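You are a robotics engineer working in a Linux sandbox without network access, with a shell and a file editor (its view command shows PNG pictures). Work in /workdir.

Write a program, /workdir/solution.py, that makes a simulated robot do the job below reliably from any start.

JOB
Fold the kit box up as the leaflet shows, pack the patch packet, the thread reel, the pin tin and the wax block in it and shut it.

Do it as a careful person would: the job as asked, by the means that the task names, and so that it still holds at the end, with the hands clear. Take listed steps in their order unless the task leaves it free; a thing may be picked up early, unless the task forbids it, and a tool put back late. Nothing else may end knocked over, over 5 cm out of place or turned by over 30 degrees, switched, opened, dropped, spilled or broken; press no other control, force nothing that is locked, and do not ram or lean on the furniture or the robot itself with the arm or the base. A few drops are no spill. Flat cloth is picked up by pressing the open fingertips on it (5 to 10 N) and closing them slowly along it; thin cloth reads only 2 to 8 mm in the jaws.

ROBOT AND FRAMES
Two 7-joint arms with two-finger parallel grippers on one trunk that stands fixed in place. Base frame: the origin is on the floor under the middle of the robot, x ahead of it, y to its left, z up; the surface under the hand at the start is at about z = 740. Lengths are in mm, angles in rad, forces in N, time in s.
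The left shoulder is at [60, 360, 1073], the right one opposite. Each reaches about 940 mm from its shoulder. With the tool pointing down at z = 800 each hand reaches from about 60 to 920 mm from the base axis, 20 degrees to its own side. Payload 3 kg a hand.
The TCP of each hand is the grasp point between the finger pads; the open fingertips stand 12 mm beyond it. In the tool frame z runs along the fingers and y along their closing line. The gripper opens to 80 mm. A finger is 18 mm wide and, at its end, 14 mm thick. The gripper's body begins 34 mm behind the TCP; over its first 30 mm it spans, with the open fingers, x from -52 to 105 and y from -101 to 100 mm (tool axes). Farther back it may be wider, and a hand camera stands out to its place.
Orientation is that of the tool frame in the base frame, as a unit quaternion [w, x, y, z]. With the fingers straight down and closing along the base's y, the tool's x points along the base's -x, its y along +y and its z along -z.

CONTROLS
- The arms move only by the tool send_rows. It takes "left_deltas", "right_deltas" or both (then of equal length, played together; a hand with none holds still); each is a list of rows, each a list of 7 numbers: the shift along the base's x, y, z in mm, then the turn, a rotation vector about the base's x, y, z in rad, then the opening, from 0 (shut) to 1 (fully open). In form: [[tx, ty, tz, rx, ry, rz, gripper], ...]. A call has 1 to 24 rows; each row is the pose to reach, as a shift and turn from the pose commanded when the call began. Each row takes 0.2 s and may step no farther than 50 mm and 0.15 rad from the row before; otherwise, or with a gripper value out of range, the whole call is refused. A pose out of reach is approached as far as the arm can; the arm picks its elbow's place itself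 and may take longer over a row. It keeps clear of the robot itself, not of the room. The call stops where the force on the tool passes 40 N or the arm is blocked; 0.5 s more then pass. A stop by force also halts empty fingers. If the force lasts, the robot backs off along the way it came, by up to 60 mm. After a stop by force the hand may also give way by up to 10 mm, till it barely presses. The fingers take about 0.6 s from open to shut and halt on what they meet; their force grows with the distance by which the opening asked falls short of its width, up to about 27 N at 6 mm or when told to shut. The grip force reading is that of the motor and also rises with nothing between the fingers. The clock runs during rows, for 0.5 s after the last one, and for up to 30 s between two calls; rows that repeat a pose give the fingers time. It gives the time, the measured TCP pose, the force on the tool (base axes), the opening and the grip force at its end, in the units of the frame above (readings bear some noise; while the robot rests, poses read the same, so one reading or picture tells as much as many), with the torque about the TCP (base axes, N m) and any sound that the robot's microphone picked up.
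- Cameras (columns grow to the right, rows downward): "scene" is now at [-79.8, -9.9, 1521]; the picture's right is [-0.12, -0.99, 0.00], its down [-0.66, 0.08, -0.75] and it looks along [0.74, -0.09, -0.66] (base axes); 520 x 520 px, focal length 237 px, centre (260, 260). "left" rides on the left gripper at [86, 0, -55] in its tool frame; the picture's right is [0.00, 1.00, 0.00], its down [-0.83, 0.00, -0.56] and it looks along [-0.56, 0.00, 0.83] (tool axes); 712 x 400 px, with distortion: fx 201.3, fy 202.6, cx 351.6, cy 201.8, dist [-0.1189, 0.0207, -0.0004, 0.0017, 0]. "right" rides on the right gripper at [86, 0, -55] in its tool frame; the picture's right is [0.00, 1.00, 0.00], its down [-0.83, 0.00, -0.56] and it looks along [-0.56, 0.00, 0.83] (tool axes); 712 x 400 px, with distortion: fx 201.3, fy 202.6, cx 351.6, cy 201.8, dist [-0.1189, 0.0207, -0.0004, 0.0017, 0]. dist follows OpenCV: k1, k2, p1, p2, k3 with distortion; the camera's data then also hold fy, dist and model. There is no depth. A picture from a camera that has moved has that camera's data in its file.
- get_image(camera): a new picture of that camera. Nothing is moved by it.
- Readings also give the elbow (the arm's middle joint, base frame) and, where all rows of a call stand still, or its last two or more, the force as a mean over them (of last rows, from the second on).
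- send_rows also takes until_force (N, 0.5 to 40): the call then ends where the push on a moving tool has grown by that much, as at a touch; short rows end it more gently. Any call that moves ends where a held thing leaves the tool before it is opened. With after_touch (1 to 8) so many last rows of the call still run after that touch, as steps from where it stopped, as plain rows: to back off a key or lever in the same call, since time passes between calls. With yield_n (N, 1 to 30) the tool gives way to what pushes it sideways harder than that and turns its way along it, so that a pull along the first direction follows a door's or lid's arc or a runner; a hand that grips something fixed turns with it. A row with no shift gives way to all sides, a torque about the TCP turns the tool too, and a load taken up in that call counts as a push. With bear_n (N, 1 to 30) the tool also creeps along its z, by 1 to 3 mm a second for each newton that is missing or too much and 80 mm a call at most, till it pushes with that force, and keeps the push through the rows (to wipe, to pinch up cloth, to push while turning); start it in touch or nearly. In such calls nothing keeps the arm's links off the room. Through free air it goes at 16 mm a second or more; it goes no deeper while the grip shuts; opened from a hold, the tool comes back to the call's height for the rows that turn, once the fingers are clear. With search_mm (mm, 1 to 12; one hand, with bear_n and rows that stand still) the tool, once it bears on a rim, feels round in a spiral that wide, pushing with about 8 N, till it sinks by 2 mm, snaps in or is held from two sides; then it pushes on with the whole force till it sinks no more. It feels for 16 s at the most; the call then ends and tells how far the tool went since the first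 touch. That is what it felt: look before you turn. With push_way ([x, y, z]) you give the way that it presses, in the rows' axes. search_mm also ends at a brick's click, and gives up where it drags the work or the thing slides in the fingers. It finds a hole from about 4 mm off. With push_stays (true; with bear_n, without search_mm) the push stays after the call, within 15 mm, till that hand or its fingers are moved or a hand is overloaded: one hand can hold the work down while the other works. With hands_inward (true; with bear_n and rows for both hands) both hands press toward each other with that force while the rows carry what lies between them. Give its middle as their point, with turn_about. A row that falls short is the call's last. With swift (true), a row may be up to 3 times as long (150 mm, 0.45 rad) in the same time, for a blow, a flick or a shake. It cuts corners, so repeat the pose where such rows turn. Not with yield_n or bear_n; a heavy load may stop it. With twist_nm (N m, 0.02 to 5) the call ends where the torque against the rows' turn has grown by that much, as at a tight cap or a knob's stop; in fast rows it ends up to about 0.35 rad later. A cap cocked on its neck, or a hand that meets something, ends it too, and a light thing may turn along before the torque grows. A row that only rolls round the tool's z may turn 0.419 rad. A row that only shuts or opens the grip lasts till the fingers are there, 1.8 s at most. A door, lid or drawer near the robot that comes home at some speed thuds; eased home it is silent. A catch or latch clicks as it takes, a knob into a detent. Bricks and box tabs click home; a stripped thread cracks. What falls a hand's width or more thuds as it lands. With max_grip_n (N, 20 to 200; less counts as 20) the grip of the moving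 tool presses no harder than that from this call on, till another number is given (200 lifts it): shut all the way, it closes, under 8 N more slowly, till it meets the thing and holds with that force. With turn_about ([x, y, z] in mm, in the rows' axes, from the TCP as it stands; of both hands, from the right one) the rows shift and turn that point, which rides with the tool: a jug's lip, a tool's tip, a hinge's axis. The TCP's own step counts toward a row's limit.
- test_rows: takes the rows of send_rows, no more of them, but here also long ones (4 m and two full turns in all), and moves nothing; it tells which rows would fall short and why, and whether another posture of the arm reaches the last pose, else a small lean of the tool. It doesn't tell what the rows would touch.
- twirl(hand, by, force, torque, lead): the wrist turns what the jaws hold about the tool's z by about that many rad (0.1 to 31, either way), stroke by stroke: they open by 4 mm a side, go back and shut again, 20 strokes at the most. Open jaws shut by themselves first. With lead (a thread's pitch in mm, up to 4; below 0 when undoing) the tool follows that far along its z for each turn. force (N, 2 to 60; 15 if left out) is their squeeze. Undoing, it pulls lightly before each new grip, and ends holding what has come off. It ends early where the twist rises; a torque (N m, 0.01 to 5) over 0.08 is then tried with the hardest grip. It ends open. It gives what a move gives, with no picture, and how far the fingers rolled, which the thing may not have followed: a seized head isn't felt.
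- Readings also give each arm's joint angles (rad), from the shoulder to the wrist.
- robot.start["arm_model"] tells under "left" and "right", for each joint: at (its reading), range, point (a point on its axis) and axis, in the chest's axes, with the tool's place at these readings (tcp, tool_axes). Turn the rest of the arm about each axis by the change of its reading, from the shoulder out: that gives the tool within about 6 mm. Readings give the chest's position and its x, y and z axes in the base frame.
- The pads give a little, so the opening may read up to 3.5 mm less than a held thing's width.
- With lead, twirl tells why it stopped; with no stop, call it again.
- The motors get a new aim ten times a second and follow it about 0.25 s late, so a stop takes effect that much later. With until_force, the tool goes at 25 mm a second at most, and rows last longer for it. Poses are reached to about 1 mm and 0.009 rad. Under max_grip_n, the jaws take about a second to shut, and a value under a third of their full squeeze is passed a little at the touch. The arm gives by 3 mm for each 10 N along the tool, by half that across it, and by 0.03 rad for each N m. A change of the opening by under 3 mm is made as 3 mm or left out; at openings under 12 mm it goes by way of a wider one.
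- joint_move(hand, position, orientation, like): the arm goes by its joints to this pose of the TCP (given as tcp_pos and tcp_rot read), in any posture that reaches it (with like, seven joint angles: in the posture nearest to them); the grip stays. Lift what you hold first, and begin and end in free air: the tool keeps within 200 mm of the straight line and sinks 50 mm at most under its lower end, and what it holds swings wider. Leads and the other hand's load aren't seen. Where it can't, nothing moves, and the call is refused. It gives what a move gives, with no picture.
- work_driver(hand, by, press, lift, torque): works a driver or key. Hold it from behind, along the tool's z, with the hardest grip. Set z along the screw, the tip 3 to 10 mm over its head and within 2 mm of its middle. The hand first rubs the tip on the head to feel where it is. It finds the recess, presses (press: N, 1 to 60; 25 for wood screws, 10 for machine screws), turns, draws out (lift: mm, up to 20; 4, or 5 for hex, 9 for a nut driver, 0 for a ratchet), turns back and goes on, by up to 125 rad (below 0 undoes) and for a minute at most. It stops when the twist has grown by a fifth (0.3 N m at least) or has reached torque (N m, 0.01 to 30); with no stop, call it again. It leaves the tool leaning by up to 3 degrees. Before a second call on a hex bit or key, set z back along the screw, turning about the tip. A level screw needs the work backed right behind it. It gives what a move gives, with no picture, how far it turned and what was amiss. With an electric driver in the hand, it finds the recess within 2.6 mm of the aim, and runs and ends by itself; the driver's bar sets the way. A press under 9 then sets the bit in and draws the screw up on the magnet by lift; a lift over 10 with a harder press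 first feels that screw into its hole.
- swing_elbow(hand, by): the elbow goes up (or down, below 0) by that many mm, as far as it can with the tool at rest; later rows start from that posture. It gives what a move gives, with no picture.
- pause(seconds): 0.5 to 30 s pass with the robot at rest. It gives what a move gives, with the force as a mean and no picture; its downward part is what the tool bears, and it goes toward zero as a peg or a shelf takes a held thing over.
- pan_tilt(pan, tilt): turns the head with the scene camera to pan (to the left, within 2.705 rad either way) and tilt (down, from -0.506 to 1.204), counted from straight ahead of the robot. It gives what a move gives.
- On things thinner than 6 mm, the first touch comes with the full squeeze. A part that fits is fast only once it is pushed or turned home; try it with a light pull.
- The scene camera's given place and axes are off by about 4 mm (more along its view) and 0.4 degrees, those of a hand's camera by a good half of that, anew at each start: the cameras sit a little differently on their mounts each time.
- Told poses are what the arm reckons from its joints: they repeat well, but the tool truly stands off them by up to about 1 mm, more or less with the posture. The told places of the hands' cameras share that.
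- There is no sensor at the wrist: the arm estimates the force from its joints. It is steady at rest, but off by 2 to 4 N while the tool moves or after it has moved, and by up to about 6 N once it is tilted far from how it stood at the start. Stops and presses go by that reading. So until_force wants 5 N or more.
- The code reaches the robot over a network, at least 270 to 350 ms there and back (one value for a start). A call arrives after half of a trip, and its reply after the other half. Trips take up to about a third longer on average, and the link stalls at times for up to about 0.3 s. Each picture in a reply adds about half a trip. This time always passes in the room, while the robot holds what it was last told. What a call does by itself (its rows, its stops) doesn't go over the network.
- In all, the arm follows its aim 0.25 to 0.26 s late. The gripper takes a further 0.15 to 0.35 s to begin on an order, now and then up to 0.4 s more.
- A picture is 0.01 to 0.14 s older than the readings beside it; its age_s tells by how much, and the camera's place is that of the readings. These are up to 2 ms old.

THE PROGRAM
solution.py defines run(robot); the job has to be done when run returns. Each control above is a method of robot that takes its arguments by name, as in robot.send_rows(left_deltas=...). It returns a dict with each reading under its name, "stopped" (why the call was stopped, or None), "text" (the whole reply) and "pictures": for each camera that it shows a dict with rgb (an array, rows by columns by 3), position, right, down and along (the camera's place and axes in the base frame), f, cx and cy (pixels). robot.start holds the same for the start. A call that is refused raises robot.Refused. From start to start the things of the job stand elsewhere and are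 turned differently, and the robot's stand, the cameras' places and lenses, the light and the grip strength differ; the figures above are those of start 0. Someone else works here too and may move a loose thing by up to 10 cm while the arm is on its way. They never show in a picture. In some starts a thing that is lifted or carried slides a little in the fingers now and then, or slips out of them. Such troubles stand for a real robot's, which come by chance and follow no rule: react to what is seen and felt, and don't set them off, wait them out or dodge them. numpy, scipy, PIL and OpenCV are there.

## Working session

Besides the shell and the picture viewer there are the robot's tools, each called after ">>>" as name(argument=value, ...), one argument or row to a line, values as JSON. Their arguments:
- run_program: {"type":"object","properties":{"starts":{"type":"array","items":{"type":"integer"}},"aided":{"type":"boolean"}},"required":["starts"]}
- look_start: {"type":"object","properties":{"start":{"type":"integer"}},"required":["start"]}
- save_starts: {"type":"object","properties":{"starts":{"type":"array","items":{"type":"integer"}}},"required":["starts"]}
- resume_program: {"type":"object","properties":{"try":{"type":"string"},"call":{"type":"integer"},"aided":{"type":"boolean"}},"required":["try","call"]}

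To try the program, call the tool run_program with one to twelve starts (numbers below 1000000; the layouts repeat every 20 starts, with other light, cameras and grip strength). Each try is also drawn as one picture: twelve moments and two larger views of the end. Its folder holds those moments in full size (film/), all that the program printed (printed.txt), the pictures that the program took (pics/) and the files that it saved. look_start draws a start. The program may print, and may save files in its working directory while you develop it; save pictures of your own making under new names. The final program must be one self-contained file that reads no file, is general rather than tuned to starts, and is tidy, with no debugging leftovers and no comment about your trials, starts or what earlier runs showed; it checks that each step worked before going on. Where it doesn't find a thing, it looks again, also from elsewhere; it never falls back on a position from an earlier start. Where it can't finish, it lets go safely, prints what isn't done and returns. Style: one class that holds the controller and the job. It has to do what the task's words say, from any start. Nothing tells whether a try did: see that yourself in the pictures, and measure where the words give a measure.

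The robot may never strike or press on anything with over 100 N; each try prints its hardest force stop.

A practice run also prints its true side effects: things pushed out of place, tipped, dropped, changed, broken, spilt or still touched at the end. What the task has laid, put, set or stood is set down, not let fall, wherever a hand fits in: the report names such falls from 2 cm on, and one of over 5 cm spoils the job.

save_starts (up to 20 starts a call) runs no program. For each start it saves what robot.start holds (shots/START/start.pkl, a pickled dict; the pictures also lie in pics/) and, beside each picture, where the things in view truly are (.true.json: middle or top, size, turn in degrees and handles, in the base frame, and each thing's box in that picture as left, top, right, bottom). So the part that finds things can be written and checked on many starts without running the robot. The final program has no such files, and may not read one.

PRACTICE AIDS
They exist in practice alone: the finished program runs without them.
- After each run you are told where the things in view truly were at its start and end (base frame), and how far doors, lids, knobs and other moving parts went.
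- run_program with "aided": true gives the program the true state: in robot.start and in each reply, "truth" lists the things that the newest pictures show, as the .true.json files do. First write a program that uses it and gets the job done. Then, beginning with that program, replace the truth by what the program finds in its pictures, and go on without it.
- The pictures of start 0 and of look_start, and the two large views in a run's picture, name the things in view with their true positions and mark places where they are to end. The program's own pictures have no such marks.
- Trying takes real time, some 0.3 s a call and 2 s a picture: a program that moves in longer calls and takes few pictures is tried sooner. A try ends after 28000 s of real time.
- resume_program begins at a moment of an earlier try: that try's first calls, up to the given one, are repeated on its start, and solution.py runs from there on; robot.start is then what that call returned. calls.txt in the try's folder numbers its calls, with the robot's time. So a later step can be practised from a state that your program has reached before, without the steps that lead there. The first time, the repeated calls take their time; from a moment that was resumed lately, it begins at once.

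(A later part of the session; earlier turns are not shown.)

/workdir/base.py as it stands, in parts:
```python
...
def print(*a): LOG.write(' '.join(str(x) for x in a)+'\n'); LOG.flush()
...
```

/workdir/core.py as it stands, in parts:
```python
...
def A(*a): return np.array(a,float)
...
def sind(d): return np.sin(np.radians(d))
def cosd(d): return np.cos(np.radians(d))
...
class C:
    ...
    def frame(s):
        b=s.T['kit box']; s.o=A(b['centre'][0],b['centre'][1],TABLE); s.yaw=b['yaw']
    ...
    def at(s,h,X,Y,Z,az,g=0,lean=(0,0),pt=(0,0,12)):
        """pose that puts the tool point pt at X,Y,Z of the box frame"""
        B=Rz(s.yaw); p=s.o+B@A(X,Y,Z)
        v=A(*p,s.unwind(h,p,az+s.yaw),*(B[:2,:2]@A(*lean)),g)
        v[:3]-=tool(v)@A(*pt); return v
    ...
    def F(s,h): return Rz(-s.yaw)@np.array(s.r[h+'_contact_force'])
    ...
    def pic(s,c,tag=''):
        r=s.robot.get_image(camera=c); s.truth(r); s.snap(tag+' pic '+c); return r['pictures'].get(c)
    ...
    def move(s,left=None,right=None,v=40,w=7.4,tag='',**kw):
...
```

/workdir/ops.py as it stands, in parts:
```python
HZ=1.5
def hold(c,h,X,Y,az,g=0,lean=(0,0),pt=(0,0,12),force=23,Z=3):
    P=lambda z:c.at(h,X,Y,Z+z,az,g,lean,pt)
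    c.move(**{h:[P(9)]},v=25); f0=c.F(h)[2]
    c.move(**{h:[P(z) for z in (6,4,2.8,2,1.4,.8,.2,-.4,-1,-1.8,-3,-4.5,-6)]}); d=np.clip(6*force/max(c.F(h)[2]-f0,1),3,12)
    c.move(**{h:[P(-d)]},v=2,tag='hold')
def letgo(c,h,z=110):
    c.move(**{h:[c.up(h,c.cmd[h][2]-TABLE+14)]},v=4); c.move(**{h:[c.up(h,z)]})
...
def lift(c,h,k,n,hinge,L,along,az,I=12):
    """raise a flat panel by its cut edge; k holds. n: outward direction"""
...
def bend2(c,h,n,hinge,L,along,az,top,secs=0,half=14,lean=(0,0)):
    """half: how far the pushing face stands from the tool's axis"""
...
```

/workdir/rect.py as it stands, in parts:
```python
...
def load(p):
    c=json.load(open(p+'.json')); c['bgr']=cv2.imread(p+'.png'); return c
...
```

```bash
cd /workdir && cat runs/031_start10/log.txt | cut -c1-220 | tail -70; ls runs/031_start10 runs/031_start10/pics; cat L m.py; cat fake.py; cat kin.py
```

```text
pinch l tcp[ -0.6 -78.6  34.1] e[-0.6 -0.3  0.1] F[ 0.6 -0.5 -1.1] w=9.4 gf=39.7 
   # 0 pinch box[514.0, -150.0] y179.0 t0 IW=102 FW=90 WT=79 RFE=90 LS=91 RS=91
moved l tcp[ -0.7 -78.   35.2] e[-0.7  0.3  0.2] F[-0.   0.7 -4. ] w=9.4 gf=40.1 
   # 1 moved box[480.0, 44.0] y180.0 t0 IW=102 FW=90 WT=79 RFE=90 LS=91 RS=91 RBE=-43 LBE=-34
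free l tcp[ -0.4 -77.9  99.6] e[-0.4  0.4 -0.4] F[ 1.2  0.1 -3.6] w=40.5 gf=0.1 
   # 2 free box[480.0, 44.0] y180.0 t0 WT=77 IW=102 FW=90 RFE=90 LS=91 RS=91 RBE=-43 LBE=-34
   # 3  pic left box[480.0, 44.0] y180.0 t0 WT=77 IW=102 FW=90 LS=91 RS=91 RBE=-43 LBE=-34
hold r tcp[  0.8 307.3  16.1] e[0.8 0.6 6.2] F[ 2.2  2.  22. ] w=79.9 gf=1.0 
   # 4 hold box[480.0, 44.0] y180.0 t0 WT=77 IW=102 FW=90 LS=91 RS=91
ear l tcp[44.5 91.6 28.9] e[-0.4 -0.  -0.1] F[ 1.9  1.8 -0.4] w=0.0 gf=30.3 
ear l tcp[60.2 40.4 29.4] e[-1.4  0.6  0.4] F[-4.2  2.4 -1. ] w=0.0 gf=30.8 
   # 5 ear box[480.0, 44.0] y180.0 t0 RBE=172 RS=88 IW=102 WT=77 FW=90
rel l tcp[ 49.6 107.   97.1] e[ 0.4 -0.5  0.1] F[ 0.1 -1.2 -2.9] w=0.0 gf=30.3 
   # 6 rel box[480.0, 44.0] y180.0 t0 RBE=91 RS=88 LBE=-34 LS=91 WT=77
   # 7  pic left box[480.0, 44.0] y180.0 t0 RBE=91 RS=88 LBE=-34 LS=91 WT=77
ear l tcp[-44.9  92.5  29.5] e[-0.   0.9  0.5] F[ 1.6  2.4 -3.2] w=0.0 gf=30.3 
ear l tcp[-61.1  41.3  30. ] e[0.5 1.5 1. ] F[ 6.   3.3 -0.1] w=0.0 gf=31.0 
   # 8 ear box[481.0, 44.0] y180.0 t0 LBE=172 LS=88 RBE=91 IW=102 WT=77 FW=90
rel l tcp[-49.3 107.4  97.5] e[-0.1 -0.1  0.5] F[-1.1 -0.  -3.4] w=0.0 gf=31.1 
   # 9 rel box[481.0, 44.0] y180.0 t0 LBE=91 RBE=91 LS=88 RS=88 WT=77
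   # 10  pic left box[481.0, 44.0] y180.0 t0 LBE=91 RBE=91 LS=88 RS=88 WT=77
   # 11  pic left box[481.0, 44.0] y180.0 t0 LBE=91 RBE=91 LS=88 RS=88
hold r tcp[ 31.9 289.2  15.4] e[1.1 1.2 6.4] F[ 1.7  2.  24.6] w=0.0 gf=30.9 
   # 12 hold box[481.0, 44.0] y180.0 t0 LBE=91 RBE=91 LS=88 RS=88
lift l tcp[-115.8  197.2   48.9] e[-2.8 -2.8  0.4] F[-6.5 -4.4 -1.7] w=0.0 gf=31.2 
lift r tcp[ 31.7 288.2  15.5] e[2.4 0.2 6.5] F[ 4.2  1.2 24.7] w=0.0 gf=30.4 
   # 13 lift box[475.0, 46.0] y-179.0 t1 LF=2 LLW=56 L=-2 LBE=91 LS=88 RBE=91 RS=88 IW=102
rel l tcp[-162.9  199.4  100.5] e[-0.4 -0.6  0.5] F[-2.6 -0.1 -3.7] w=0.0 gf=31.1 
   # 14 rel box[475.0, 46.0] y-179.0 t0 LLW=26 LBE=91 RBE=91 LS=88 RS=88
   # 15  pic left box[475.0, 45.0] y-179.0 t0 LLW=26 RBE=91 LBE=91 RS=88 LS=88 WT=77
 r tcp[-31.9 289.2  16.8] e[0.6 1.2 8.1] F[ 4.   3.5 23.4] w=0.0 gf=31.1 
hold r tcp[-31.9 289.2  16.8] e[0.6 1.2 8. ] F[ 3.6  3.4 23.8] w=0.0 gf=30.6 
   # 16 hold box[475.0, 45.0] y-179.0 t0 LLW=26 RBE=91 LBE=91 RS=88 LS=88
lift l tcp[114.9 197.6  48.8] e[ 1.9 -2.4  0.3] F[ 8.8 -7.6  3.3] w=0.0 gf=30.6 
lift r tcp[-32.7 289.   16.9] e[-1.7  1.   8.1] F[-2.   5.2 22.5] w=0.0 gf=31.0 
   # 17 lift box[481.0, 46.0] y180.0 t0 RLW=60 LLW=26 RBE=91 RS=89 LBE=91 LS=88 IW=102
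 r tcp[-32.8 289.   16.9] e[-0.3  1.   8.1] F[ 4.4  4.1 24. ] w=0.0 gf=31.3 
rel l tcp[162.2 199.5 100. ] e[-0.3 -0.5  0. ] F[ 0.3 -0.9 -2.1] w=0.0 gf=30.8 
   # 18 rel box[481.0, 46.0] y180.0 t0 LLW=26 RLW=28 RBE=91 LBE=91 RS=89 LS=88
hold r tcp[  0.9 311.1  16.1] e[0.9 1.  6.9] F[ 2.6  2.2 25.4] w=79.9 gf=0.0 
   # 19 hold box[481.0, 46.0] y180.0 t0 RLW=28 LLW=26 RBE=91 RS=89 LBE=91
   # 20  pic left box[481.0, 46.0] y180.0 t0 RLW=28 LLW=26 RBE=91 RS=89 LBE=91
over l tcp[ 62.1 200.2  19.6] e[-0.1  0.3  2.4] F[ 4.  -0.3  2.9] w=0.0 gf=31.6 
   # 21 over box[482.0, 46.0] y180.0 t0 RLW=172 RBE=91 LLW=26 LBE=91 RS=89 LS=88 IW=102
rel l tcp[125.  201.7 101.7] e[-1.  -0.3 -0.3] F[ 1.6  0.  -3. ] w=0.0 gf=31.2 
   # 22 rel box[482.0, 46.0] y180.0 t0 RLW=104 LLW=26 RBE=91 RS=89 LBE=91 LS=88
over l tcp[-62.5 200.   19.7] e[-0.3  0.1  2.5] F[ 1.7 -2.2  1.3] w=0.0 gf=31.3 
   # 23 over box[481.0, 47.0] y180.0 t0 LLW=172 LBE=91 RLW=104 RBE=91 LS=88 RS=89 IW=102
rel l tcp[-126.3  201.2  101.7] e[-0.3 -0.8 -0.3] F[-0.4  0.2 -3.2] w=0.0 gf=30.7 
   # 24 rel box[481.0, 47.0] y180.0 t0 LLW=90 RLW=104 LBE=91 LS=88 RBE=91
   # 25  pic right box[481.0, 47.0] y180.0 t0 RLW=104 RBE=91 LLW=90 LBE=91 RS=89 LS=88 WT=77
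hold l tcp[ 19.2 161.9  15.9] e[-0.8  0.   9.1] F[ 6.7 -7.8 20. ] w=0.0 gf=31.2 
   # 26 hold box[481.0, 47.0] y180.0 t0 RLW=104 RBE=91 LLW=90 LBE=91 RS=89 LS=88 IW=102
lift l tcp[ 18.7 162.6  15.7] e[-1.3 -0.8  8.9] F[  5.5 -10.7  20.1] w=0.0 gf=31.2 
lift r tcp[-29.3 319.9  50. ] e[0.7 3.4 2.3] F[ 1.6 10.2 10.2] w=0.0 gf=30.8 
   # 27 lift box[481.0, 46.0] y180.0 t0 LF=60 RLW=104 RBE=91 LLW=90 LBE=91 RS=89 LS=88 IW=102
 l tcp[ 18.7 162.5  15.8] e[-1.3  0.6  9. ] F[ 5.7 -6.  19.6] w=0.0 gf=30.7 
rel r tcp[-28.4 366.9 100. ] e[1.6 0.9 0. ] F[0.2 1.6 2. ] w=0.0 gf=31.2 
   # 28 rel box[481.0, 46.0] y180.0 t0 RLW=104 RBE=91 LF=28 LLW=90 LBE=91 RS=89 LS=88 IW=102
hold l tcp[ -1.  128.2  15.4] e[-1.  -0.1  9.8] F[ 6.  -6.6 21.4] w=79.9 gf=0.1 
   # 29 hold box[481.0, 47.0] y180.0 t0 LBE=91 RBE=91 LF=28 RLW=104 LLW=90 LS=88 RS=89 IW=102
   # 30  pic right box[481.0, 47.0] y180.0 t0 LBE=91 RBE=91 LF=28 RLW=104 LLW=90 LS=88 RS=89
over r tcp[ -0.4 276.4  17. ] e[-0.4 14.2 -0.3] F[-1.9 32.3  1.3] w=0.0 gf=30.7 
   # 31 over box[484.0, 66.0] y180.0 t0 LF=94 LBE=91 RBE=91 RLW=104 LLW=90 LS=88 RS=89
rel r tcp[  1.7 325.8 102.1] e[1.7 0.8 0.1] F[-0.8  0.1 -0.3] w=0.0 gf=30.5 
   # 32 rel box[485.0, 63.0] y179.0 t0 LBE=91 RBE=91 LF=54 RLW=104 LLW=90 LS=88 RS=89
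   # 33  pic right box[485.0, 63.0] y179.0 t0 LBE=91 RBE=91 LF=54 RLW=104 LLW=90 LS=88 RS=89
runs/031_start10:
calls.txt
film
film.png
log.txt
pics
printed.txt
snaps.pkl
solution.py

runs/031_start10/pics:
178_left.json
178_left.png
190_left.json
190_left.png
197_left.json
197_left.png
203_left.json
203_left.png
219_left.json
219_left.png
235_left.json
235_left.png
247_right.json
247_right.png
263_right.json
263_right.png
269_right.json
269_right.png
#!/bin/bash
cat $(ls -d /workdir/runs/* | tail -1)/log.txt | sed 's/ gf=[0-9.]*//; s/w=0.0//; s/ t0//' | awk '{printf "%s%s", $0, (/^ +#|EXTRA|^[^ ]*$/ ? "\n" : "")}' | sed 's/  */ /g; s/\[ /[/g; s/\.0,/,/g; s/\.0\]/]/g' | sed -n "${1:-1},\$p"
import sys,glob,cv2,numpy as np,os
# montage: m.py [run] [cols] [scale] [picks]
runs=sorted(glob.glob('runs/*'))
a=sys.argv[1:]
run=runs[-1] if not a or a[0]=='-' else [r for r in runs if os.path.basename(r).startswith(a[0])][-1]
cols=int(a[1]) if len(a)>1 else 2; sc=float(a[2]) if len(a)>2 else 1
fs=[f for f in sorted(glob.glob(run+'/pics/*.png')) if not os.path.basename(f).startswith('000')]
if len(a)>3:
    idx=[]
    for t in a[3].split(','):
        if ':' in t:
            i,j=t.split(':'); idx+=list(range(len(fs)))[int(i) if i else None:int(j) if j else None]
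        else: idx.append(int(t))
    fs=[fs[i] for i in idx]
ims=[]
for f in fs:
    im=cv2.imread(f)
    if 'scene' in f: im=cv2.resize(im[160:360,82:438],(712,400),interpolation=cv2.INTER_CUBIC)
    else: im=im[::-1,::-1].copy()
    im=cv2.convertScaleAbs(im,alpha=1.25)
    im=cv2.resize(im,None,fx=sc,fy=sc,interpolation=cv2.INTER_AREA if sc<1 else cv2.INTER_CUBIC)
    cv2.putText(im,os.path.basename(f)[:-4],(5,15),0,.5,(0,0,255),1); ims.append(im)
while len(ims)%cols: ims.append(ims[0]*0)
cv2.imwrite('v/a.png',np.vstack([np.hstack(ims[i:i+cols]) for i in range(0,len(ims),cols)]))
print(run,len(fs))
"""offline dry run: reach and arm-arm clearance for a program"""
import sys,numpy as np,pickle,kin,os
from scipy.spatial.transform import Rotation as Rot
class Fake:
    class Refused(Exception): pass
    def __init__(s,mod,start=6,box=None):
        s.mod=mod; d=pickle.load(open(f'/workdir/shots/{start}/start.pkl','rb')); s.q={h:np.array(d[h+'_joint angles']) for h in('left','right')}; s.g={'left':80,'right':80}
        s.box=box
        if os.environ.get('Q'):
            S=pickle.load(open(os.environ['Q'],'rb'))[-1]; s.q={h:np.array(S['q'][h]) for h in s.q}
        s.start=s.reply(); s.rep=[]
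    def reply(s):
        r={'stopped':None,'text':'','t':0,'pictures':{}}
        for h in s.q:
            p,R,_,_=kin.fk(h,s.q[h]); x=Rot.from_matrix(R).as_quat()
            r.update({h+'_tcp_pos':p,h+'_tcp_rot':[x[3],*x[:3]],h+'_width':s.g[h],h+'_grasp_force':0,h+'_contact_force':[0,0,0],h+'_joint angles':s.q[h]})
        r['truth']=[{'name':'kit box','centre':[*s.box[:2],741],'yaw':s.box[2],'tilt':0}]+[{'name':'kit box '+n,'now':0,'centre':[0,0,0]} for n in kin.PAN]
        return r
    def plan(s,P,tag,c):
        n=len(next(iter(P.values()))); worst=[1e9,1e9,0,9,9,1e9]
        for i in range(n):
            for h in P:
                v=P[h][i]; s.q[h],e,m=kin.ik(h,s.q[h],v[:3],s.mod.tool(v)); s.g[h]=v[6]
                worst[2]=max(worst[2],e); worst[3]=min(worst[3],m); worst[4]=min(worst[4],s.q[h][5])
            if i%2==0 or i==n-1:
                a=kin.spheres('left',s.q['left'],s.g['left']); b=kin.spheres('right',s.q['right'],s.g['right'])
                worst[0]=min(worst[0],kin.gap(np.vstack(a[:2]),np.vstack(b[:2]))); worst[1]=min(worst[1],kin.gap(a[2],np.vstack(b)),kin.gap(b[2],np.vstack(a)))
                al=np.vstack([a[0],a[2],b[0],b[2]]); worst[5]=min(worst[5],((745-al[:,0])*0.82+(al[:,2]-740)*0.57-al[:,3]).min())
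        s.rep.append((tag,list(P),worst))
    def send_rows(s,**k): return s.reply()
    def get_image(s,**k): return s.reply()
    def pause(s,**k): return s.reply()
    def report(s,all=False):
        for i,(tag,hs,w) in enumerate(s.rep):
            bad=w[0]<15 or w[1]<25 or w[2]>1 or w[3]<0.12 or w[4]<0.1 or w[5]<10
            if bad or (all and tag): print('!!' if bad else '  ',i,tag,''.join(h[0] for h in hs),'hands %.0f arms %.0f ikerr %.1f lim %.2f q6 %.2f leaflet %.0f'%tuple(w))
if __name__=='__main__':
    os.makedirs('/tmp/fk',exist_ok=True); sys.path.insert(0,'/workdir'); os.chdir('/tmp/fk'); import solution
    r=Fake(solution,box=[float(x) for x in sys.argv[1:4]]); solution.run(r); r.report(len(sys.argv)>4)
import numpy as np, pickle, cv2
from scipy.spatial.transform import Rotation as Rot
AM=pickle.load(open('/workdir/shots/0/start.pkl','rb'))['arm_model']
def rvm(v):
    t=np.linalg.norm(v)
    if t<1e-12: return np.eye(3)
    k=v/t; K=np.array([[0,-k[2],k[1]],[k[2],0,-k[0]],[-k[1],k[0],0]])
    return np.eye(3)+np.sin(t)*K+(1-np.cos(t))*K@K
def fk(h,q):
    m=AM[h]; R=np.eye(3); t=np.array([0,0,1073.1]); P=[];Ax=[]
    for i in range(7):
        p=np.array(m['point'][i]); a=np.array(m['axis'][i]); a=a/np.linalg.norm(a)
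        P.append(R@p+t); Ax.append(R@a)
        Q=rvm(a*(q[i]-m['at'][i])); t=t+R@(p-Q@p); R=R@Q
    return R@np.array(m['tcp'])+t, R@np.array(m['tool_axes']).T, np.array(P), np.array(Ax)
def ik(h,q,p,R):
    q=np.array(q,float); rg=np.array(AM[h]['range'])
    for it in range(40):
        p0,R0,P,Ax=fk(h,q); e=np.r_[(p-p0)/300,Rot.from_matrix(R@R0.T).as_rotvec()]
        if np.abs(e).max()<1e-3: break
        J=np.vstack([np.cross(Ax,p0-P).T/300,Ax.T])
        m=np.minimum(q-rg[:,0],rg[:,1]-q); W=np.diag(np.clip(m/0.3,0.05,1))
        dq=W@J.T@np.linalg.solve(J@W@J.T+1e-3*np.eye(6),e)
        q=np.clip(q+dq*min(1,0.2/np.abs(dq).max()),rg[:,0],rg[:,1])
    return q,np.abs(e).max()*300,np.minimum(q-rg[:,0],rg[:,1]-q).min()
def line(a,b,r,d=14):
    n=int(np.linalg.norm(b-a)/d)+2
    return np.c_[np.linspace(a,b,n),np.full(n,r)]
def A(*a): return np.array(a,float)
def _hand():
    S=[line(A(0,-80,-54),A(0,80,-54),20,10)]
    for x in (-11,11):
        for z in (-65,-85,-103): S.append(line(A(x,-82,z),A(x,82,z),21,12))
    S+=[line(A(-40,0,-57),A(-40,0,-85),13),A(90,0,-62,17)[None],line(A(88,0,-62),A(30,0,-90),8)]
    return np.vstack(S)
HAND=_hand()
def spheres(h,q,g):
    p,R,P,Ax=fk(h,q); T=lambda v:p+R@v
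    H=np.c_[HAND[:,:3]@R.T+p,HAND[:,3]]
    F=[line(T(A(0,s*(g/2+7),3)),T(A(0,s*(g/2+14),-30)),10,8) for s in (1,-1)]
    W=P[4]; E=P[3]; d=(E-W)/np.linalg.norm(E-W)
    L=[line(T(A(0,0,-135)),T(A(0,0,-235)),48),line(T(A(0,-65,-135)),T(A(0,65,-135)),24),line(T(A(0,0,-207)),W,54),
       line(W-Ax[5]*55,W+Ax[5]*55,58),line(W+Ax[5]*70,W+Ax[5]*45+d*170,38),line(W-Ax[5]*70,W-Ax[5]*45+d*170,38),line(W,E,64,25),line(E,P[0],75,30)]
    return H,np.vstack(F),np.vstack(L)
def gap(a,b):
    D=np.linalg.norm(a[:,None,:3]-b[None,:,:3],axis=2)-a[:,3,None]-b[None,:,3]
    return D.min()
# blank: name -> parent, hinge point, hinge axis, outline
def mir(P): return [(-x,y) for x,y in P]
def rect(a,b,c,d): return [(a,c),(b,c),(b,d),(a,d)]
PAN={'floor':(None,None,None,rect(-86.5,86.5,-81.6,81.6)),
 'front wall':('floor',(0,-81.6),(-1,0),rect(-87,87,-132.6,-81.6)),'wall top':('front wall',(0,-132.6),(-1,0),rect(-83,83,-139.3,-132.6)),
 'inner wall':('wall top',(0,-139.3),(-1,0),rect(-82,82,-188.5,-139.3)),'back wall':('floor',(0,81.6),(1,0),rect(-86,86,81.6,132.6)),
 'lid':('back wall',(0,132.6),(1,0),rect(-82,82,132.6,286)),'lid flap':('lid',(0,286),(1,0),[(-76,286),(76,286),(65,328),(-65,328)])}
for n,s in (('right',1),('left',-1)):
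    f=(lambda P:P) if s>0 else mir
    PAN[n+' side']=('floor',(86.5*s,0),(0,-s),f(rect(86.5,137.8,-78.3,78.3)))
    PAN[n+' front ear']=(n+' side',(0,-78.3),(-1,0),f([(89,-78.3),(136,-78.3),(136,-120),(127,-137),(89,-137)]))
    PAN[n+' back ear']=(n+' side',(0,78.3),(1,0),f([(89,78.3),(136,78.3),(136,117),(127,136),(89,136)]))
    PAN[n+' lid wing']=('lid',(82*s,0),(0,-s),f([(82,139),(96,146),(112,163),(125,187),(125,263),(82,279)]))
def panels(ang):
    T={}; out={}
    for n,(par,hp,ax,pl) in PAN.items():
        if par is None: R,t=np.eye(3),A(0,0,1.5)
        else:
            R0,t0=T[par]; Q=rvm(A(*ax,0)*np.radians(ang.get(n,0))); p=A(*hp,0); R=R0@Q; t=t0+R0@(p-Q@p)
        T[n]=(R,t); out[n]=np.c_[np.array(pl),np.zeros(len(pl))]@R.T+t
    return out
def draw(ang,hands,title='',sc=1.15):
    """hands: list of (p,R,g) in the box frame; three orthographic views"""
    views=[(A(0,1,0),A(0,0,1),(-230,350),(-5,215)),(A(1,0,0),A(0,0,1),(-170,170),(-5,215)),(A(0,1,0),A(-1,0,0),(-230,350),(-145,145))]
    ims=[]
    for k,(u,v,ur,vr) in enumerate(views):
        s=sc if k<2 else sc*220/290
        im=np.full((int(220*sc),int((ur[1]-ur[0])*s),3),255,'u1')
        pr=lambda P:np.c_[(P@u-ur[0])*s,(vr[1]-P@v)*s].round().astype('i4')
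        for n,P in panels(ang).items(): cv2.polylines(im,[pr(P)],True,(0,140,0) if 'ear' in n else (200,0,200) if 'wing' in n or 'flap' in n else (20,70,150),1,cv2.LINE_AA)
        for (p,R,g),col in zip(hands,((255,0,0),(0,0,255))):
            B=[[(x,y,z) for x,y,z in [(a*20,b*93,-34) for a in(1,-1) for b in(1,-1)]+[(a*32,b*100,c) for a in(1,-1) for b in(1,-1) for c in(-55,-120)]],[(x,y,z) for x in(75,100) for y in(-12,12) for z in(-49,-75)]]
            for sg in (1,-1):
                B.append([(x,sg*(g/2+y),z) for x in(-9,9) for y in(0,14) for z in(12,-6)]); B.append([(x,sg*(g/2+y),z) for x in(-9,9) for y,z in((4,-6),(14,-6),(12,-34),(26,-34))])
            for b in B: cv2.polylines(im,[cv2.convexHull(pr(np.array(b,float)@R.T+p))],True,col,1,cv2.LINE_AA)
        cv2.rectangle(im,(0,0),(im.shape[1]-1,im.shape[0]-1),(180,180,180)); ims.append(im)
    im=np.hstack(ims); cv2.putText(im,title,(4,14),0,.45,(0,0,0),1,cv2.LINE_AA); return im
```

View /workdir/start0/pics/000_scene.png

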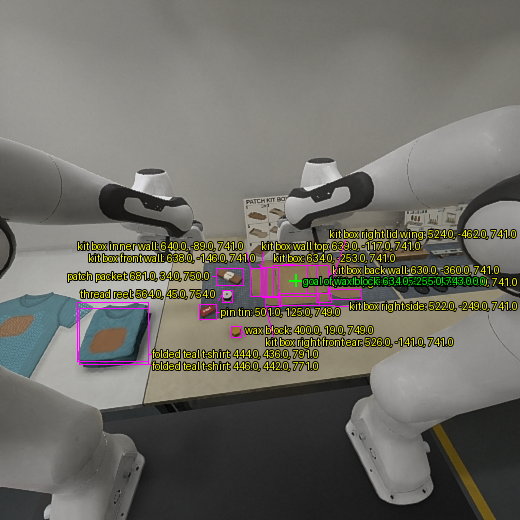

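```bash
cd /workdir && python3 - <<'E'
import pickle
S=pickle.load(open('runs/031_start10/snaps.pkl','rb'))
for i in (20,30,31,33):
    print(i)
    for n,t in S[i]['T'].items():
        if 'lid' in n or n=='kit box': print('  ',t)
E
cat > e2.py <<'E'
def run(robot):
    c=C(robot); c.frame(); L,R='left','right'
    letgo(c,R,100); c.move(right=[c.at(R,-40,360,100,180)],left=[c.at(L,20,165,100,270,0)]); c.pic(R); c.frame()
    hold(c,L,20,165,270,0,(0,-15))
    lift(c,R,L,(0,1),286,42,(-30,0),180)
    letgo(c,L,90); c.move(left=[c.at(L,0,130,90,270,80)],right=[c.at(R,0,360,100,90)]); hold(c,L,0,130,270,80,(0,-8)); c.pic(R); c.frame()
    P=lambda t:c.at(R,0,286+(42 if t<=90 else 33)*cosd(t)+1.5*sind(t)+9,max(5,1.5+42*sind(t)-9) if t<=90 else 1.5+33*sind(t)-1.5*cosd(t),90,0)
    c.move(right=[c.at(R,0,350,90,90),c.at(R,0,350,14,90)]); c.move(right=[c.at(R,0,342,5,90)]+[P(t) for t in range(20,90,8)],v=8,tag='80')
    for t in range(95,177,10):
        c.move(right=[P(t-5),P(t)],v=4,tag=f'{t}')
        if c.F(R)[1]>16: break
    c.pic(R); c.pic(L)
    c.move(right=[P(u) for u in range(t,85,-10)]+[c.at(R,0,330,33,90),c.at(R,0,330,90,90)],v=14,tag='rel'); c.pic(R)
E
cat core.py ops.py e2.py > solution.py
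```

```text
20
   {'name': 'kit box', 'centre': [481.0, 46.0, 741.0], 'size': [173.0, 163.0, 3.0], 'yaw': 180.0, 'tilt': 0, 'foot_top_z': [740.0, 743.0]}
   {'name': 'kit box lid', 'centre': [480.0, -163.0, 741.0], 'moves': 'turns', 'axis': [-1.0, 0.0, 0.0], 'pivot': [480.0, -86.0, 741.0], 'now': -0.0, 'shut_open': [90.0, 0.0]}
   {'name': 'kit box left lid wing', 'centre': [580.0, -167.0, 750.0], 'handles': [[594.0, -178.0, 757.0]], 'moves': 'turns', 'axis': [0.0, -1.0, 0.0], 'pivot': [562.0, -163.0, 741.0], 'now': 25.6, 'shut_open': [90.0, 0.0]}
   {'name': 'kit box right lid wing', 'centre': [381.0, -166.0, 751.0], 'handles': [[367.0, -178.0, 758.0]], 'moves': 'turns', 'axis': [0.0, 1.0, 0.0], 'pivot': [398.0, -163.0, 741.0], 'now': 27.6, 'shut_open': [90.0, 0.0]}
   {'name': 'kit box lid flap', 'centre': [480.0, -260.0, 741.0], 'handles': [[480.0, -274.0, 741.0]], 'moves': 'turns', 'axis': [-1.0, 0.0, 0.0], 'pivot': [480.0, -239.0, 741.0], 'now': -0.1, 'shut_open': [90.0, 0.0]}
30
   {'name': 'kit box', 'centre': [481.0, 47.0, 741.0], 'size': [173.0, 163.0, 3.0], 'yaw': 180.0, 'tilt': 0, 'foot_top_z': [740.0, 743.0]}
   {'name': 'kit box lid', 'centre': [480.0, -162.0, 741.0], 'moves': 'turns', 'axis': [-1.0, 0.0, 0.0], 'pivot': [481.0, -86.0, 741.0], 'now': 0.0, 'shut_open': [90.0, 0.0]}
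   {'name': 'kit box left lid wing', 'centre': [562.0, -166.0, 761.0], 'handles': [[562.0, -178.0, 776.0]], 'moves': 'turns', 'axis': [0.0, -1.0, 0.0], 'pivot': [562.0, -163.0, 741.0], 'now': 90.3, 'shut_open': [90.0, 0.0]}
   {'name': 'kit box right lid wing', 'centre': [403.0, -166.0, 761.0], 'handles': [[407.0, -178.0, 776.0]], 'moves': 'turns', 'axis': [0.0, 1.0, 0.0], 'pivot': [398.0, -162.0, 741.0], 'now': 103.5, 'shut_open': [90.0, 0.0]}
   {'name': 'kit box lid flap', 'centre': [480.0, -257.0, 751.0], 'handles': [[480.0, -270.0, 758.0]], 'moves': 'turns', 'axis': [-1.0, 0.0, 0.0], 'pivot': [480.0, -239.0, 742.0], 'now': 27.8, 'shut_open': [90.0, 0.0]}
31
   {'name': 'kit box', 'centre': [484.0, 66.0, 742.0], 'size': [173.0, 163.0, 3.0], 'yaw': 180.0, 'tilt': 0, 'foot_top_z': [740.0, 743.0]}
   {'name': 'kit box lid', 'centre': [483.0, -144.0, 743.0], 'moves': 'turns', 'axis': [-1.0, 0.01, 0.0], 'pivot': [483.0, -67.0, 741.0], 'now': 1.1, 'shut_open': [90.0, 0.0]}
   {'name': 'kit box left lid wing', 'centre': [565.0, -147.0, 763.0], 'handles': [[565.0, -159.0, 778.0]], 'moves': 'turns', 'axis': [-0.01, -1.0, 0.02], 'pivot': [565.0, -144.0, 743.0], 'now': 90.3, 'shut_open': [90.0, 0.0]}
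   {'name': 'kit box right lid wing', 'centre': [405.0, -146.0, 762.0], 'handles': [[409.0, -158.0, 777.0]], 'moves': 'turns', 'axis': [0.01, 1.0, -0.02], 'pivot': [401.0, -143.0, 743.0], 'now': 103.5, 'shut_open': [90.0, 0.0]}
   {'name': 'kit box lid flap', 'centre': [482.0, -218.0, 765.0], 'handles': [[482.0, -217.0, 779.0]], 'moves': 'turns', 'axis': [-1.0, 0.01, 0.0], 'pivot': [482.0, -220.0, 744.0], 'now': 93.5, 'shut_open': [90.0, 0.0]}
33
   {'name': 'kit box', 'centre': [485.0, 63.0, 742.0], 'size': [173.0, 163.0, 3.0], 'yaw': 179.0, 'tilt': 0, 'foot_top_z': [740.0, 743.0]}
   {'name': 'kit box lid', 'centre': [483.0, -146.0, 741.0], 'moves': 'turns', 'axis': [-1.0, 0.01, 0.0], 'pivot': [483.0, -69.0, 741.0], 'now': 0.1, 'shut_open': [90.0, 0.0]}
   {'name': 'kit box left lid wing', 'centre': [564.0, -150.0, 761.0], 'handles': [[564.0, -162.0, 776.0]], 'moves': 'turns', 'axis': [-0.01, -1.0, 0.0], 'pivot': [565.0, -147.0, 741.0], 'now': 90.3, 'shut_open': [90.0, 0.0]}
   {'name': 'kit box right lid wing', 'centre': [405.0, -148.0, 761.0], 'handles': [[409.0, -160.0, 776.0]], 'moves': 'turns', 'axis': [0.01, 1.0, 0.0], 'pivot': [401.0, -145.0, 741.0], 'now': 103.5, 'shut_open': [90.0, 0.0]}
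   {'name': 'kit box lid flap', 'centre': [482.0, -235.0, 759.0], 'handles': [[481.0, -243.0, 770.0]], 'moves': 'turns', 'axis': [-1.0, 0.01, 0.0], 'pivot': [482.0, -222.0, 741.0], 'now': 54.5, 'shut_open': [90.0, 0.0]}
```

>>> resume_program(
  try="031_start10",
  call=190,
  aided=true,
)

```text
start 10: the program ran to its end; ended at 554 s after 28 calls; force stops 0; side effects: kit box back is still touched; picture: runs/032_start10/film.png
truly, at the start (base frame, mm): kit box middle [600.0, -53.0, 741.0], turned 161.0 degrees; patch packet middle [672.0, 293.0, 750.0], turned 21.0 degrees; kit box inside top [599.0, -55.0, 743.0], turned 161.0 degrees; thread reel middle [442.0, 164.0, 754.0], turned -60.0 degrees; pin tin middle [540.0, 354.0, 749.0], turned -16.0 degrees; wax block middle [595.0, 202.0, 749.0], turned -26.0 degrees; kit box left back ear middle [671.0, -191.0, 741.0], turned to 0.0 degrees (shut 90.0, open 0.0); kit box back wall middle [565.0, -155.0, 741.0], turned to -0.0 degrees (shut 90.0, open 0.0); kit box left lid wing middle [627.0, -287.0, 741.0], turned to 0.0 degrees (shut 90.0, open 0.0); kit box left side middle [706.0, -90.0, 741.0], turned to 0.0 degrees (shut 90.0, open 0.0); kit box lid middle [532.0, -251.0, 741.0], turned to 0.0 degrees (shut 90.0, open 0.0); kit box right front ear middle [529.0, 85.0, 741.0], turned to -0.0 degrees (shut 90.0, open 0.0); kit box right back ear middle [459.0, -118.0, 741.0], turned to 0.0 degrees (shut 90.0, open 0.0); box leaflet middle [894.0, -45.0, 873.0], turned -88.0 degrees; kit box right lid wing middle [435.0, -221.0, 741.0], turned to 0.0 degrees (shut 90.0, open 0.0); kit box left front ear middle [741.0, 12.0, 741.0], turned to -0.0 degrees (shut 90.0, open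 0.0)
truly, at the end (base frame, mm): kit box middle [482.0, 47.0, 741.0], turned -180.0 degrees; patch packet middle [672.0, 293.0, 750.0], turned 21.0 degrees; kit box inside top [482.0, 45.0, 743.0], turned -180.0 degrees; thread reel middle [442.0, 164.0, 754.0], turned -60.0 degrees; pin tin middle [540.0, 354.0, 749.0], turned -16.0 degrees; wax block middle [595.0, 202.0, 749.0], turned -26.0 degrees; kit box back wall middle [482.0, -60.0, 741.0], turned to -0.0 degrees (shut 90.0, open 0.0); kit box left back ear middle [540.0, -30.0, 768.0], turned to 91.4 degrees (shut 90.0, open 0.0); kit box right back ear middle [423.0, -31.0, 768.0], turned to 91.1 degrees (shut 90.0, open 0.0); kit box lid middle [482.0, -162.0, 742.0], turned to 0.2 degrees (shut 90.0, open 0.0); kit box lid flap middle [482.0, -254.0, 757.0], turned to 43.6 degrees (shut 90.0, open 0.0); kit box left lid wing middle [582.0, -165.0, 750.0], turned to 25.5 degrees (shut 90.0, open 0.0); kit box right lid wing middle [383.0, -166.0, 751.0], turned to 27.6 degrees (shut 90.0, open 0.0); kit box left side middle [569.0, 47.0, 767.0], turned to 88.5 degrees (shut 90.0, open 0.0); kit box right side middle [395.0, 47.0, 767.0], turned to 88.6 degrees (shut 90.0, open 0.0); kit box inner wall middle [482.0, 122.0, 769.0], turned to 102.1 degrees (shut 90.0, open 0.0)
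truly, parts that move: kit box left back ear turns from 90 (shut) to 0 (open) degrees: 0 at the start, -34.4 to 172 on the way, 91.4 at the end; kit box back wall turns from 90 (shut) to 0 (open) degrees: -0 at the start, -1.1 to 0.1 on the way, -0 at the end; kit box left lid wing turns from 90 (shut) to 0 (open) degrees: 0 at the start, 0 to 56.1 on the way, 25.5 at the end; kit box left side turns from 90 (shut) to 0 (open) degrees: 0 at the start, 0 to 90.9 on the way, 88.5 at the end; kit box lid turns from 90 (shut) to 0 (open) degrees: 0 at the start, -1.8 to 13.3 on the way, 0.2 at the end; kit box right front ear turns from 90 (shut) to 0 (open) degrees: -0 at the start, -0 to 89.8 on the way, 89.7 at the end; kit box right back ear turns from 90 (shut) to 0 (open) degrees: 0 at the start, -42.9 to 172 on the way, 91.1 at the end; kit box right lid wing turns from 90 (shut) to 0 (open) degrees: 0 at the start, 0 to 60 on the way, 27.6 at the end
```

```bash
cd /workdir && ./L; python3 m.py - 2 1
```

```text
 # 0 pic right box[481, 46] y180.0 RBE=91 RLW=28 LBE=91 LLW=26 RS=89 LS=88 WT=77
hold l tcp[20. 162.4 16.2] e[-0. 0.5 8.8] F[6.1 -7.3 19.2] # 1 hold box[481, 46] y180.0 RLW=28 RBE=91 LBE=91 LLW=26 RS=89 LS=88 IW=102
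lift l tcp[19.4 163.4 16.3] e[-0.6 0. 8.9] F[6.3 -8.6 19.2] lift r tcp[-30.4 317.9 51.8] e[-0.4 1.4 4.1] F[-0.5 8.1 6.5] # 2 lift box[481, 46] y-180.0 LF=62 RLW=28 RBE=91 LBE=91 LLW=26 RS=89 LS=88 IW=102
 l tcp[19.4 163.3 16.3] e[-0.6 1.4 8.9] F[5.4 -5.6 18.5] rel r tcp[-29. 365.7 102.1] e[1. -0.3 2.1] F[-2.2 1. -0.1] # 3 rel box[481, 46] y-180.0 RLW=28 RBE=91 LF=29 LBE=91 LLW=26 RS=89 LS=88 IW=102
hold l tcp[-0.7 128.7 15.3] e[-0.7 0.4 9. ] F[7.1 -5.7 18.8] w=79.6 # 4 hold box[481, 46] y-180.0 LBE=91 RBE=91 LF=29 LLW=26 RLW=28 LS=88 RS=89 IW=102
 # 5 pic right box[481, 46] y-180.0 LBE=91 RBE=91 LF=29 LLW=26 RLW=28 LS=88 RS=89
80 r tcp[0.2 301.8 48.7] e[0.2 0.9 2.4] F[-0.6 4.2 1.7] # 6 80 box[481, 46] y-180.0 LF=82 LBE=91 RBE=91 LLW=26 RLW=28 LS=88 RS=89
95 r tcp[0. 294.7 48.7] e[0. 1.1 2.2] F[-1.5 3.9 -0.2] # 7 95 box[481, 46] y-180.0 LF=86 LBE=91 L=5 RBE=91 LLW=26 RLW=28 LS=88 RS=89
105 r tcp[-0.1 291.3 48.8] e[-0.1 3.4 3. ] F[-1. 9.8 2.4] # 8 105 box[481, 46] y-180.0 LF=80 L=13 LBE=91 RBE=91 LLW=26 RLW=28 LS=88 RS=89
115 r tcp[-0.5 290.1 46.9] e[-0.5 7.7 2.9] F[-1.6 23. 5.6] # 9 115 box[482, 48] y-180.0 LF=81 L=12 LBE=91 RBE=91 LLW=26 RLW=28 LS=88 RS=89
 # 10 pic right box[482, 48] y-180.0 LF=81 L=13 LBE=91 RBE=91 LLW=26 RLW=28 LS=88 RS=89
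 # 11 pic left box[482, 48] y-180.0 LF=81 L=13 LBE=91 RBE=91 LLW=26 RLW=28 LS=88 RS=89
rel r tcp[0.8 330.4 104.2] e[0.8 0.4 2.2] F[-0.1 0.8 0.8] # 12 rel box[482, 47] y-180.0 LBE=91 RBE=91 LF=44 LLW=26 RLW=28 LS=88 RS=89
 # 13 pic right box[482, 47] y-180.0 LBE=91 RBE=91 LF=44 LLW=26 RLW=28 LS=88 RS=89
runs/032_start10 6
```

```bash
cd /workdir && cat > e2.py <<'E'
def run(robot):
    c=C(robot); c.frame(); L,R='left','right'
    if type(robot).__name__=='Fake': c.move(left=[c.at(L,20,165,3,270,0,(0,-15))])
    c.move(right=[c.at(R,0,360,100,90)]); c.pic(R); c.frame()
    bend2(c,R,(0,1),286,42,(0,0),90,176,15,half=9,lean=(0,10))
    c.pic(R)
    letgo(c,L,100); c.pic(L)
E
cat core.py ops.py e2.py > solution.py; Q=/workdir/runs/031_start10/snaps.pkl python3 fake.py 481 46 180 all
```

```text
   3 over r hands 27 arms 58 ikerr 0.1 lim 0.51 q6 0.29 leaflet 171
   4 rel r hands 27 arms 58 ikerr 0.1 lim 0.44 q6 0.29 leaflet 171
```

>>> resume_program(
  try="031_start10",
  call=209,
  aided=true,
)

```text
start 10: the program ran to its end; ended at 602 s after 10 calls; force stops 0; side effects: none; picture: runs/033_start10/film.png
truly, at the start (base frame, mm): kit box middle [600.0, -53.0, 741.0], turned 161.0 degrees; patch packet middle [672.0, 293.0, 750.0], turned 21.0 degrees; kit box inside top [599.0, -55.0, 743.0], turned 161.0 degrees; thread reel middle [442.0, 164.0, 754.0], turned -60.0 degrees; pin tin middle [540.0, 354.0, 749.0], turned -16.0 degrees; wax block middle [595.0, 202.0, 749.0], turned -26.0 degrees; kit box left back ear middle [671.0, -191.0, 741.0], turned to 0.0 degrees (shut 90.0, open 0.0); kit box back wall middle [565.0, -155.0, 741.0], turned to -0.0 degrees (shut 90.0, open 0.0); kit box left lid wing middle [627.0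, -287.0, 741.0], turned to 0.0 degrees (shut 90.0, open 0.0); kit box left side middle [706.0, -90.0, 741.0], turned to 0.0 degrees (shut 90.0, open 0.0); kit box lid middle [532.0, -251.0, 741.0], turned to 0.0 degrees (shut 90.0, open 0.0); kit box right front ear middle [529.0, 85.0, 741.0], turned to -0.0 degrees (shut 90.0, open 0.0); kit box right back ear middle [459.0, -118.0, 741.0], turned to 0.0 degrees (shut 90.0, open 0.0); box leaflet middle [894.0, -45.0, 873.0], turned -88.0 degrees; kit box right lid wing middle [435.0, -221.0, 741.0], turned to 0.0 degrees (shut 90.0, open 0.0); kit box left front ear middle [741.0, 12.0, 741.0], turned to -0.0 degrees (shut 90.0, open 0.0)
truly, at the end (base frame, mm): kit box middle [481.0, 47.0, 742.0], turned 180.0 degrees; patch packet middle [672.0, 293.0, 750.0], turned 21.0 degrees; kit box inside top [481.0, 45.0, 743.0], turned 180.0 degrees; thread reel middle [442.0, 164.0, 754.0], turned -60.0 degrees; pin tin middle [540.0, 354.0, 749.0], turned -16.0 degrees; wax block middle [595.0, 202.0, 749.0], turned -26.0 degrees; kit box lid flap middle [480.0, -234.0, 762.0], turned to 103.6 degrees (shut 90.0, open 0.0); kit box lid middle [481.0, -163.0, 741.0], turned to 0.0 degrees (shut 90.0, open 0.0); kit box right lid wing middle [403.0, -166.0, 761.0], turned to 103.5 degrees (shut 90.0, open 0.0); kit box back wall middle [481.0, -61.0, 742.0], turned to -0.0 degrees (shut 90.0, open 0.0); kit box right back ear middle [422.0, -31.0, 768.0], turned to 91.1 degrees (shut 90.0, open 0.0); kit box left back ear middle [539.0, -31.0, 768.0], turned to 91.4 degrees (shut 90.0, open 0.0); kit box left lid wing middle [562.0, -166.0, 761.0], turned to 90.3 degrees (shut 90.0, open 0.0); kit box right side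 middle [394.0, 47.0, 767.0], turned to 88.6 degrees (shut 90.0, open 0.0); kit box left side middle [568.0, 47.0, 767.0], turned to 88.5 degrees (shut 90.0, open 0.0); kit box wall top middle [481.0, 125.0, 793.0], turned to 76.9 degrees (shut 90.0, open 0.0)
truly, parts that move: kit box left back ear turns from 90 (shut) to 0 (open) degrees: 0 at the start, 0 to 91.4 on the way, 91.4 at the end; kit box back wall turns from 90 (shut) to 0 (open) degrees: -0 at the start, -0 to -0 on the way, -0 at the end; kit box left lid wing turns from 90 (shut) to 0 (open) degrees: 0 at the start, 0 to 171.7 on the way, 90.3 at the end; kit box left side turns from 90 (shut) to 0 (open) degrees: 0 at the start, 0 to 88.5 on the way, 88.5 at the end; kit box lid turns from 90 (shut) to 0 (open) degrees: 0 at the start, 0 to 0 on the way, 0 at the end; kit box right front ear turns from 90 (shut) to 0 (open) degrees: -0 at the start, -0 to -0 on the way, -0 at the end; kit box right back ear turns from 90 (shut) to 0 (open) degrees: 0 at the start, 0 to 91.1 on the way, 91.1 at the end; kit box right lid wing turns from 90 (shut) to 0 (open) degrees: 0 at the start, 0 to 172 on the way, 103.5 at the end
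```

```bash
cd /workdir && ./L; python3 m.py - 2 1
```

```text
 # 0 pic right box[481, 46] y180.0 RLW=104 RBE=91 LLW=90 LF=28 LBE=91 RS=89 LS=88 IW=102
over r tcp[-0.1 263.6 18.9] e[-0.1 -0.7 1.8] F[-1. -0.2 7.7] # 1 over box[481, 46] y180.0 LF=172 RLW=104 RBE=91 LLW=90 LBE=91 RS=89 LS=88 IW=102
rel r tcp[0.1 324.6 101.7] e[0.1 -0.4 -0.3] F[-0.2 0.8 0.2] # 2 rel box[481, 46] y180.0 RLW=104 LF=104 RBE=91 LLW=90 LBE=91 RS=89 LS=88 IW=102
 # 3 pic right box[481, 46] y180.0 RLW=104 LF=104 RBE=91 LLW=90 LBE=91 RS=89 LS=88 IW=102
 # 4 pic left box[481, 47] y180.0 LF=104 RLW=104 RBE=91 LBE=91 LLW=90 RS=89 LS=88 WT=77
runs/033_start10 3
```

View /workdir/runs/033_start10/film.png

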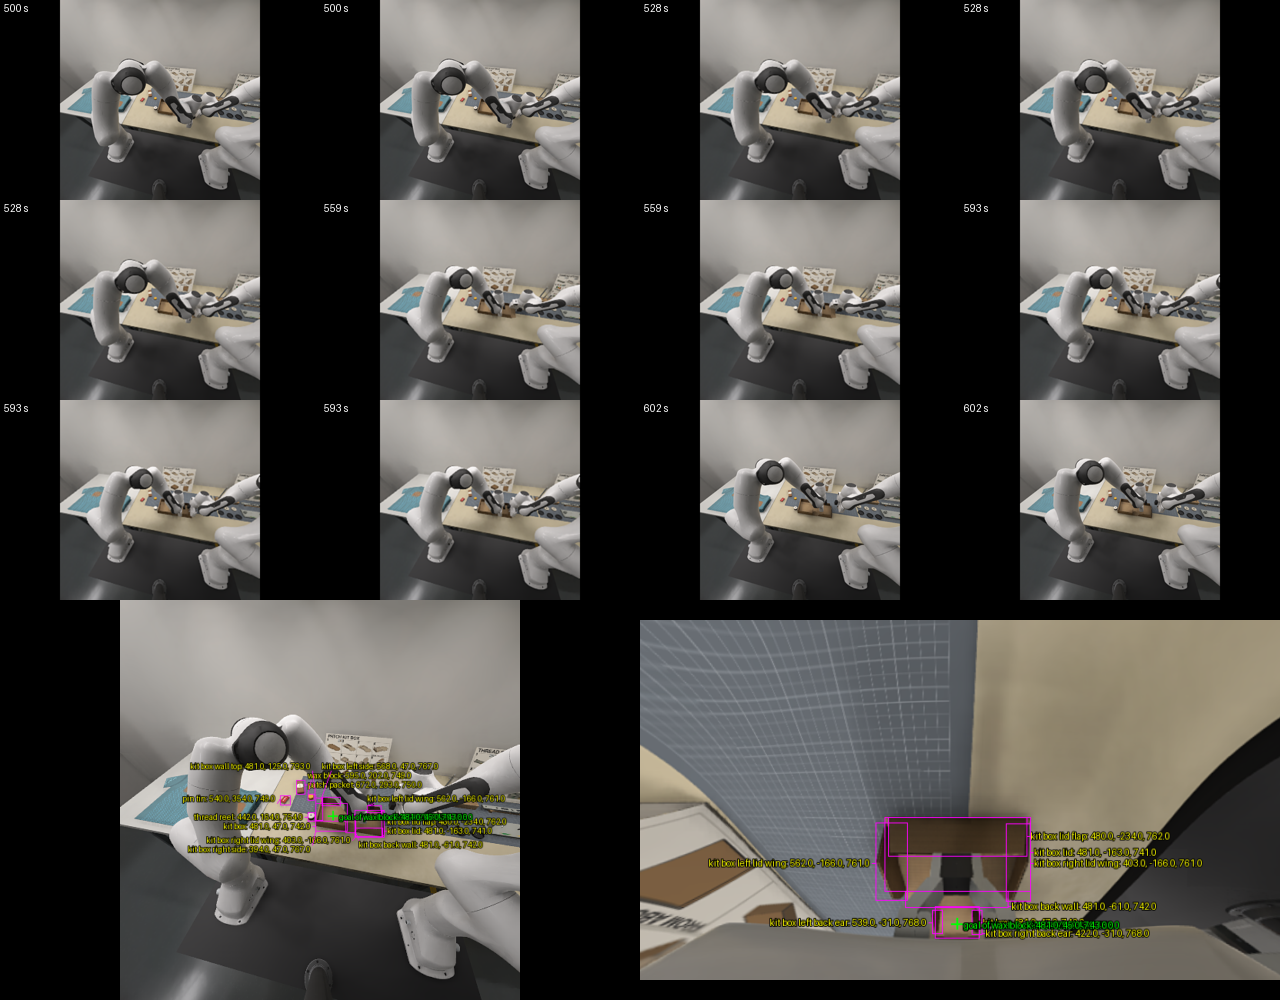

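```bash
cd /workdir && cat >> ops.py <<'E'
def lidpose(c,h,a,b,d,lam,i=0,X=0):
    """back wall at a, lid at b to it; the finger's tip corner d from the lid's hinge (or its side face on the lid's end)"""
    f=a+b; u=A(cosd(f),sind(f)); n=A(sind(f),-cosd(f)); B=A(81.6,HZ)+51*A(cosd(a),sind(a))
    if f+lam<90: p=B+(154.9-i)*u+(154.9-d)*A(-sind(lam),-cosd(lam))
    else: p=B+d*u+(1.5-i)*n
    return c.at(h,X,p[0],p[1],90,0,(0,lam),pt=(-9,0,12))
def presser(c,h,force=14):
    c.move(**{h:[c.at(h,0,-83,110,270,0,(0,-35))]}); hold(c,h,0,-83,270,0,(0,-35),force=force,Z=54)
E
cat > e2.py <<'E'
def run(robot):
    c=C(robot); c.frame(); L,R='left','right'
    c.move(left=[c.at(L,0,-83,110,270,0,(0,-35))]); c.pic(L); c.frame()
    presser(c,L)
    P=lambda *a,**k:lidpose(c,R,*a,**k)
    def E(i,z): return c.at(R,0,287.5-i,z,90,0,pt=(-9,0,12))
    c.move(right=[E(-14,90),E(-14,14)]); c.move(right=[E(-10,4),E(-8,1),E(-6,-.5),E(6,-.5)],v=1.5,tag='touch')
    c.move(right=[P(a,0,152.7,0,6) for a in(.5,1,2,4,6,8,10)],v=8,tag='10')
    c.move(right=[P(15,0,150,5,4),P(20,0,146,10,2),P(25,0,142,15,0),P(30,0,138,20,0)],v=12,tag='30')
    c.move(right=[P(a,0,135,a-10) for a in range(35,56,5)],v=15,tag='55')
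    c.move(right=[P(a,0,135,45) for a in range(60,91,5)],v=15,tag='90')
    c.move(right=[P(90,b,135,45) for b in (5,10,15,20)],v=15,tag='b20'); c.pic(L); c.pic('scene')
    c.move(right=[P(90,b,135,45) for b in (10,0)]+[P(a,0,135,min(45,a-10)) for a in range(85,29,-5)],v=25,tag='back')
    c.move(right=[c.at(R,0,300,100,90,0,(0,20))],tag='off'); c.pic(L); c.pic('scene')
E
cat core.py ops.py e2.py > solution.py; Q=/workdir/runs/033_start10/snaps.pkl python3 fake.py 481 46 180 all; tail -1 runs/033_start10/calls.txt
```

```text
!! 2  l hands 348 arms 359 ikerr 0.0 lim 0.45 q6 0.08 leaflet 197
!! 3  l hands 349 arms 364 ikerr 0.0 lim 0.47 q6 0.06 leaflet 188
!! 4 hold l hands 350 arms 368 ikerr 0.0 lim 0.48 q6 0.05 leaflet 185
   6 touch r hands 315 arms 320 ikerr 0.0 lim 0.55 q6 0.40 leaflet 168
   7 10 r hands 311 arms 320 ikerr 0.2 lim 0.53 q6 0.41 leaflet 169
   8 30 r hands 313 arms 327 ikerr 0.0 lim 0.45 q6 0.36 leaflet 185
   9 55 r hands 271 arms 312 ikerr 0.3 lim 0.42 q6 0.33 leaflet 185
   10 90 r hands 174 arms 206 ikerr 0.1 lim 0.43 q6 0.20 leaflet 185
   11 b20 r hands 128 arms 160 ikerr 0.2 lim 0.52 q6 0.13 leaflet 185
   12 back r hands 152 arms 183 ikerr 0.3 lim 0.43 q6 0.17 leaflet 185
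   13 off r hands 334 arms 373 ikerr 0.0 lim 0.42 q6 0.39 leaflet 185
219 601.7 s get_image
```

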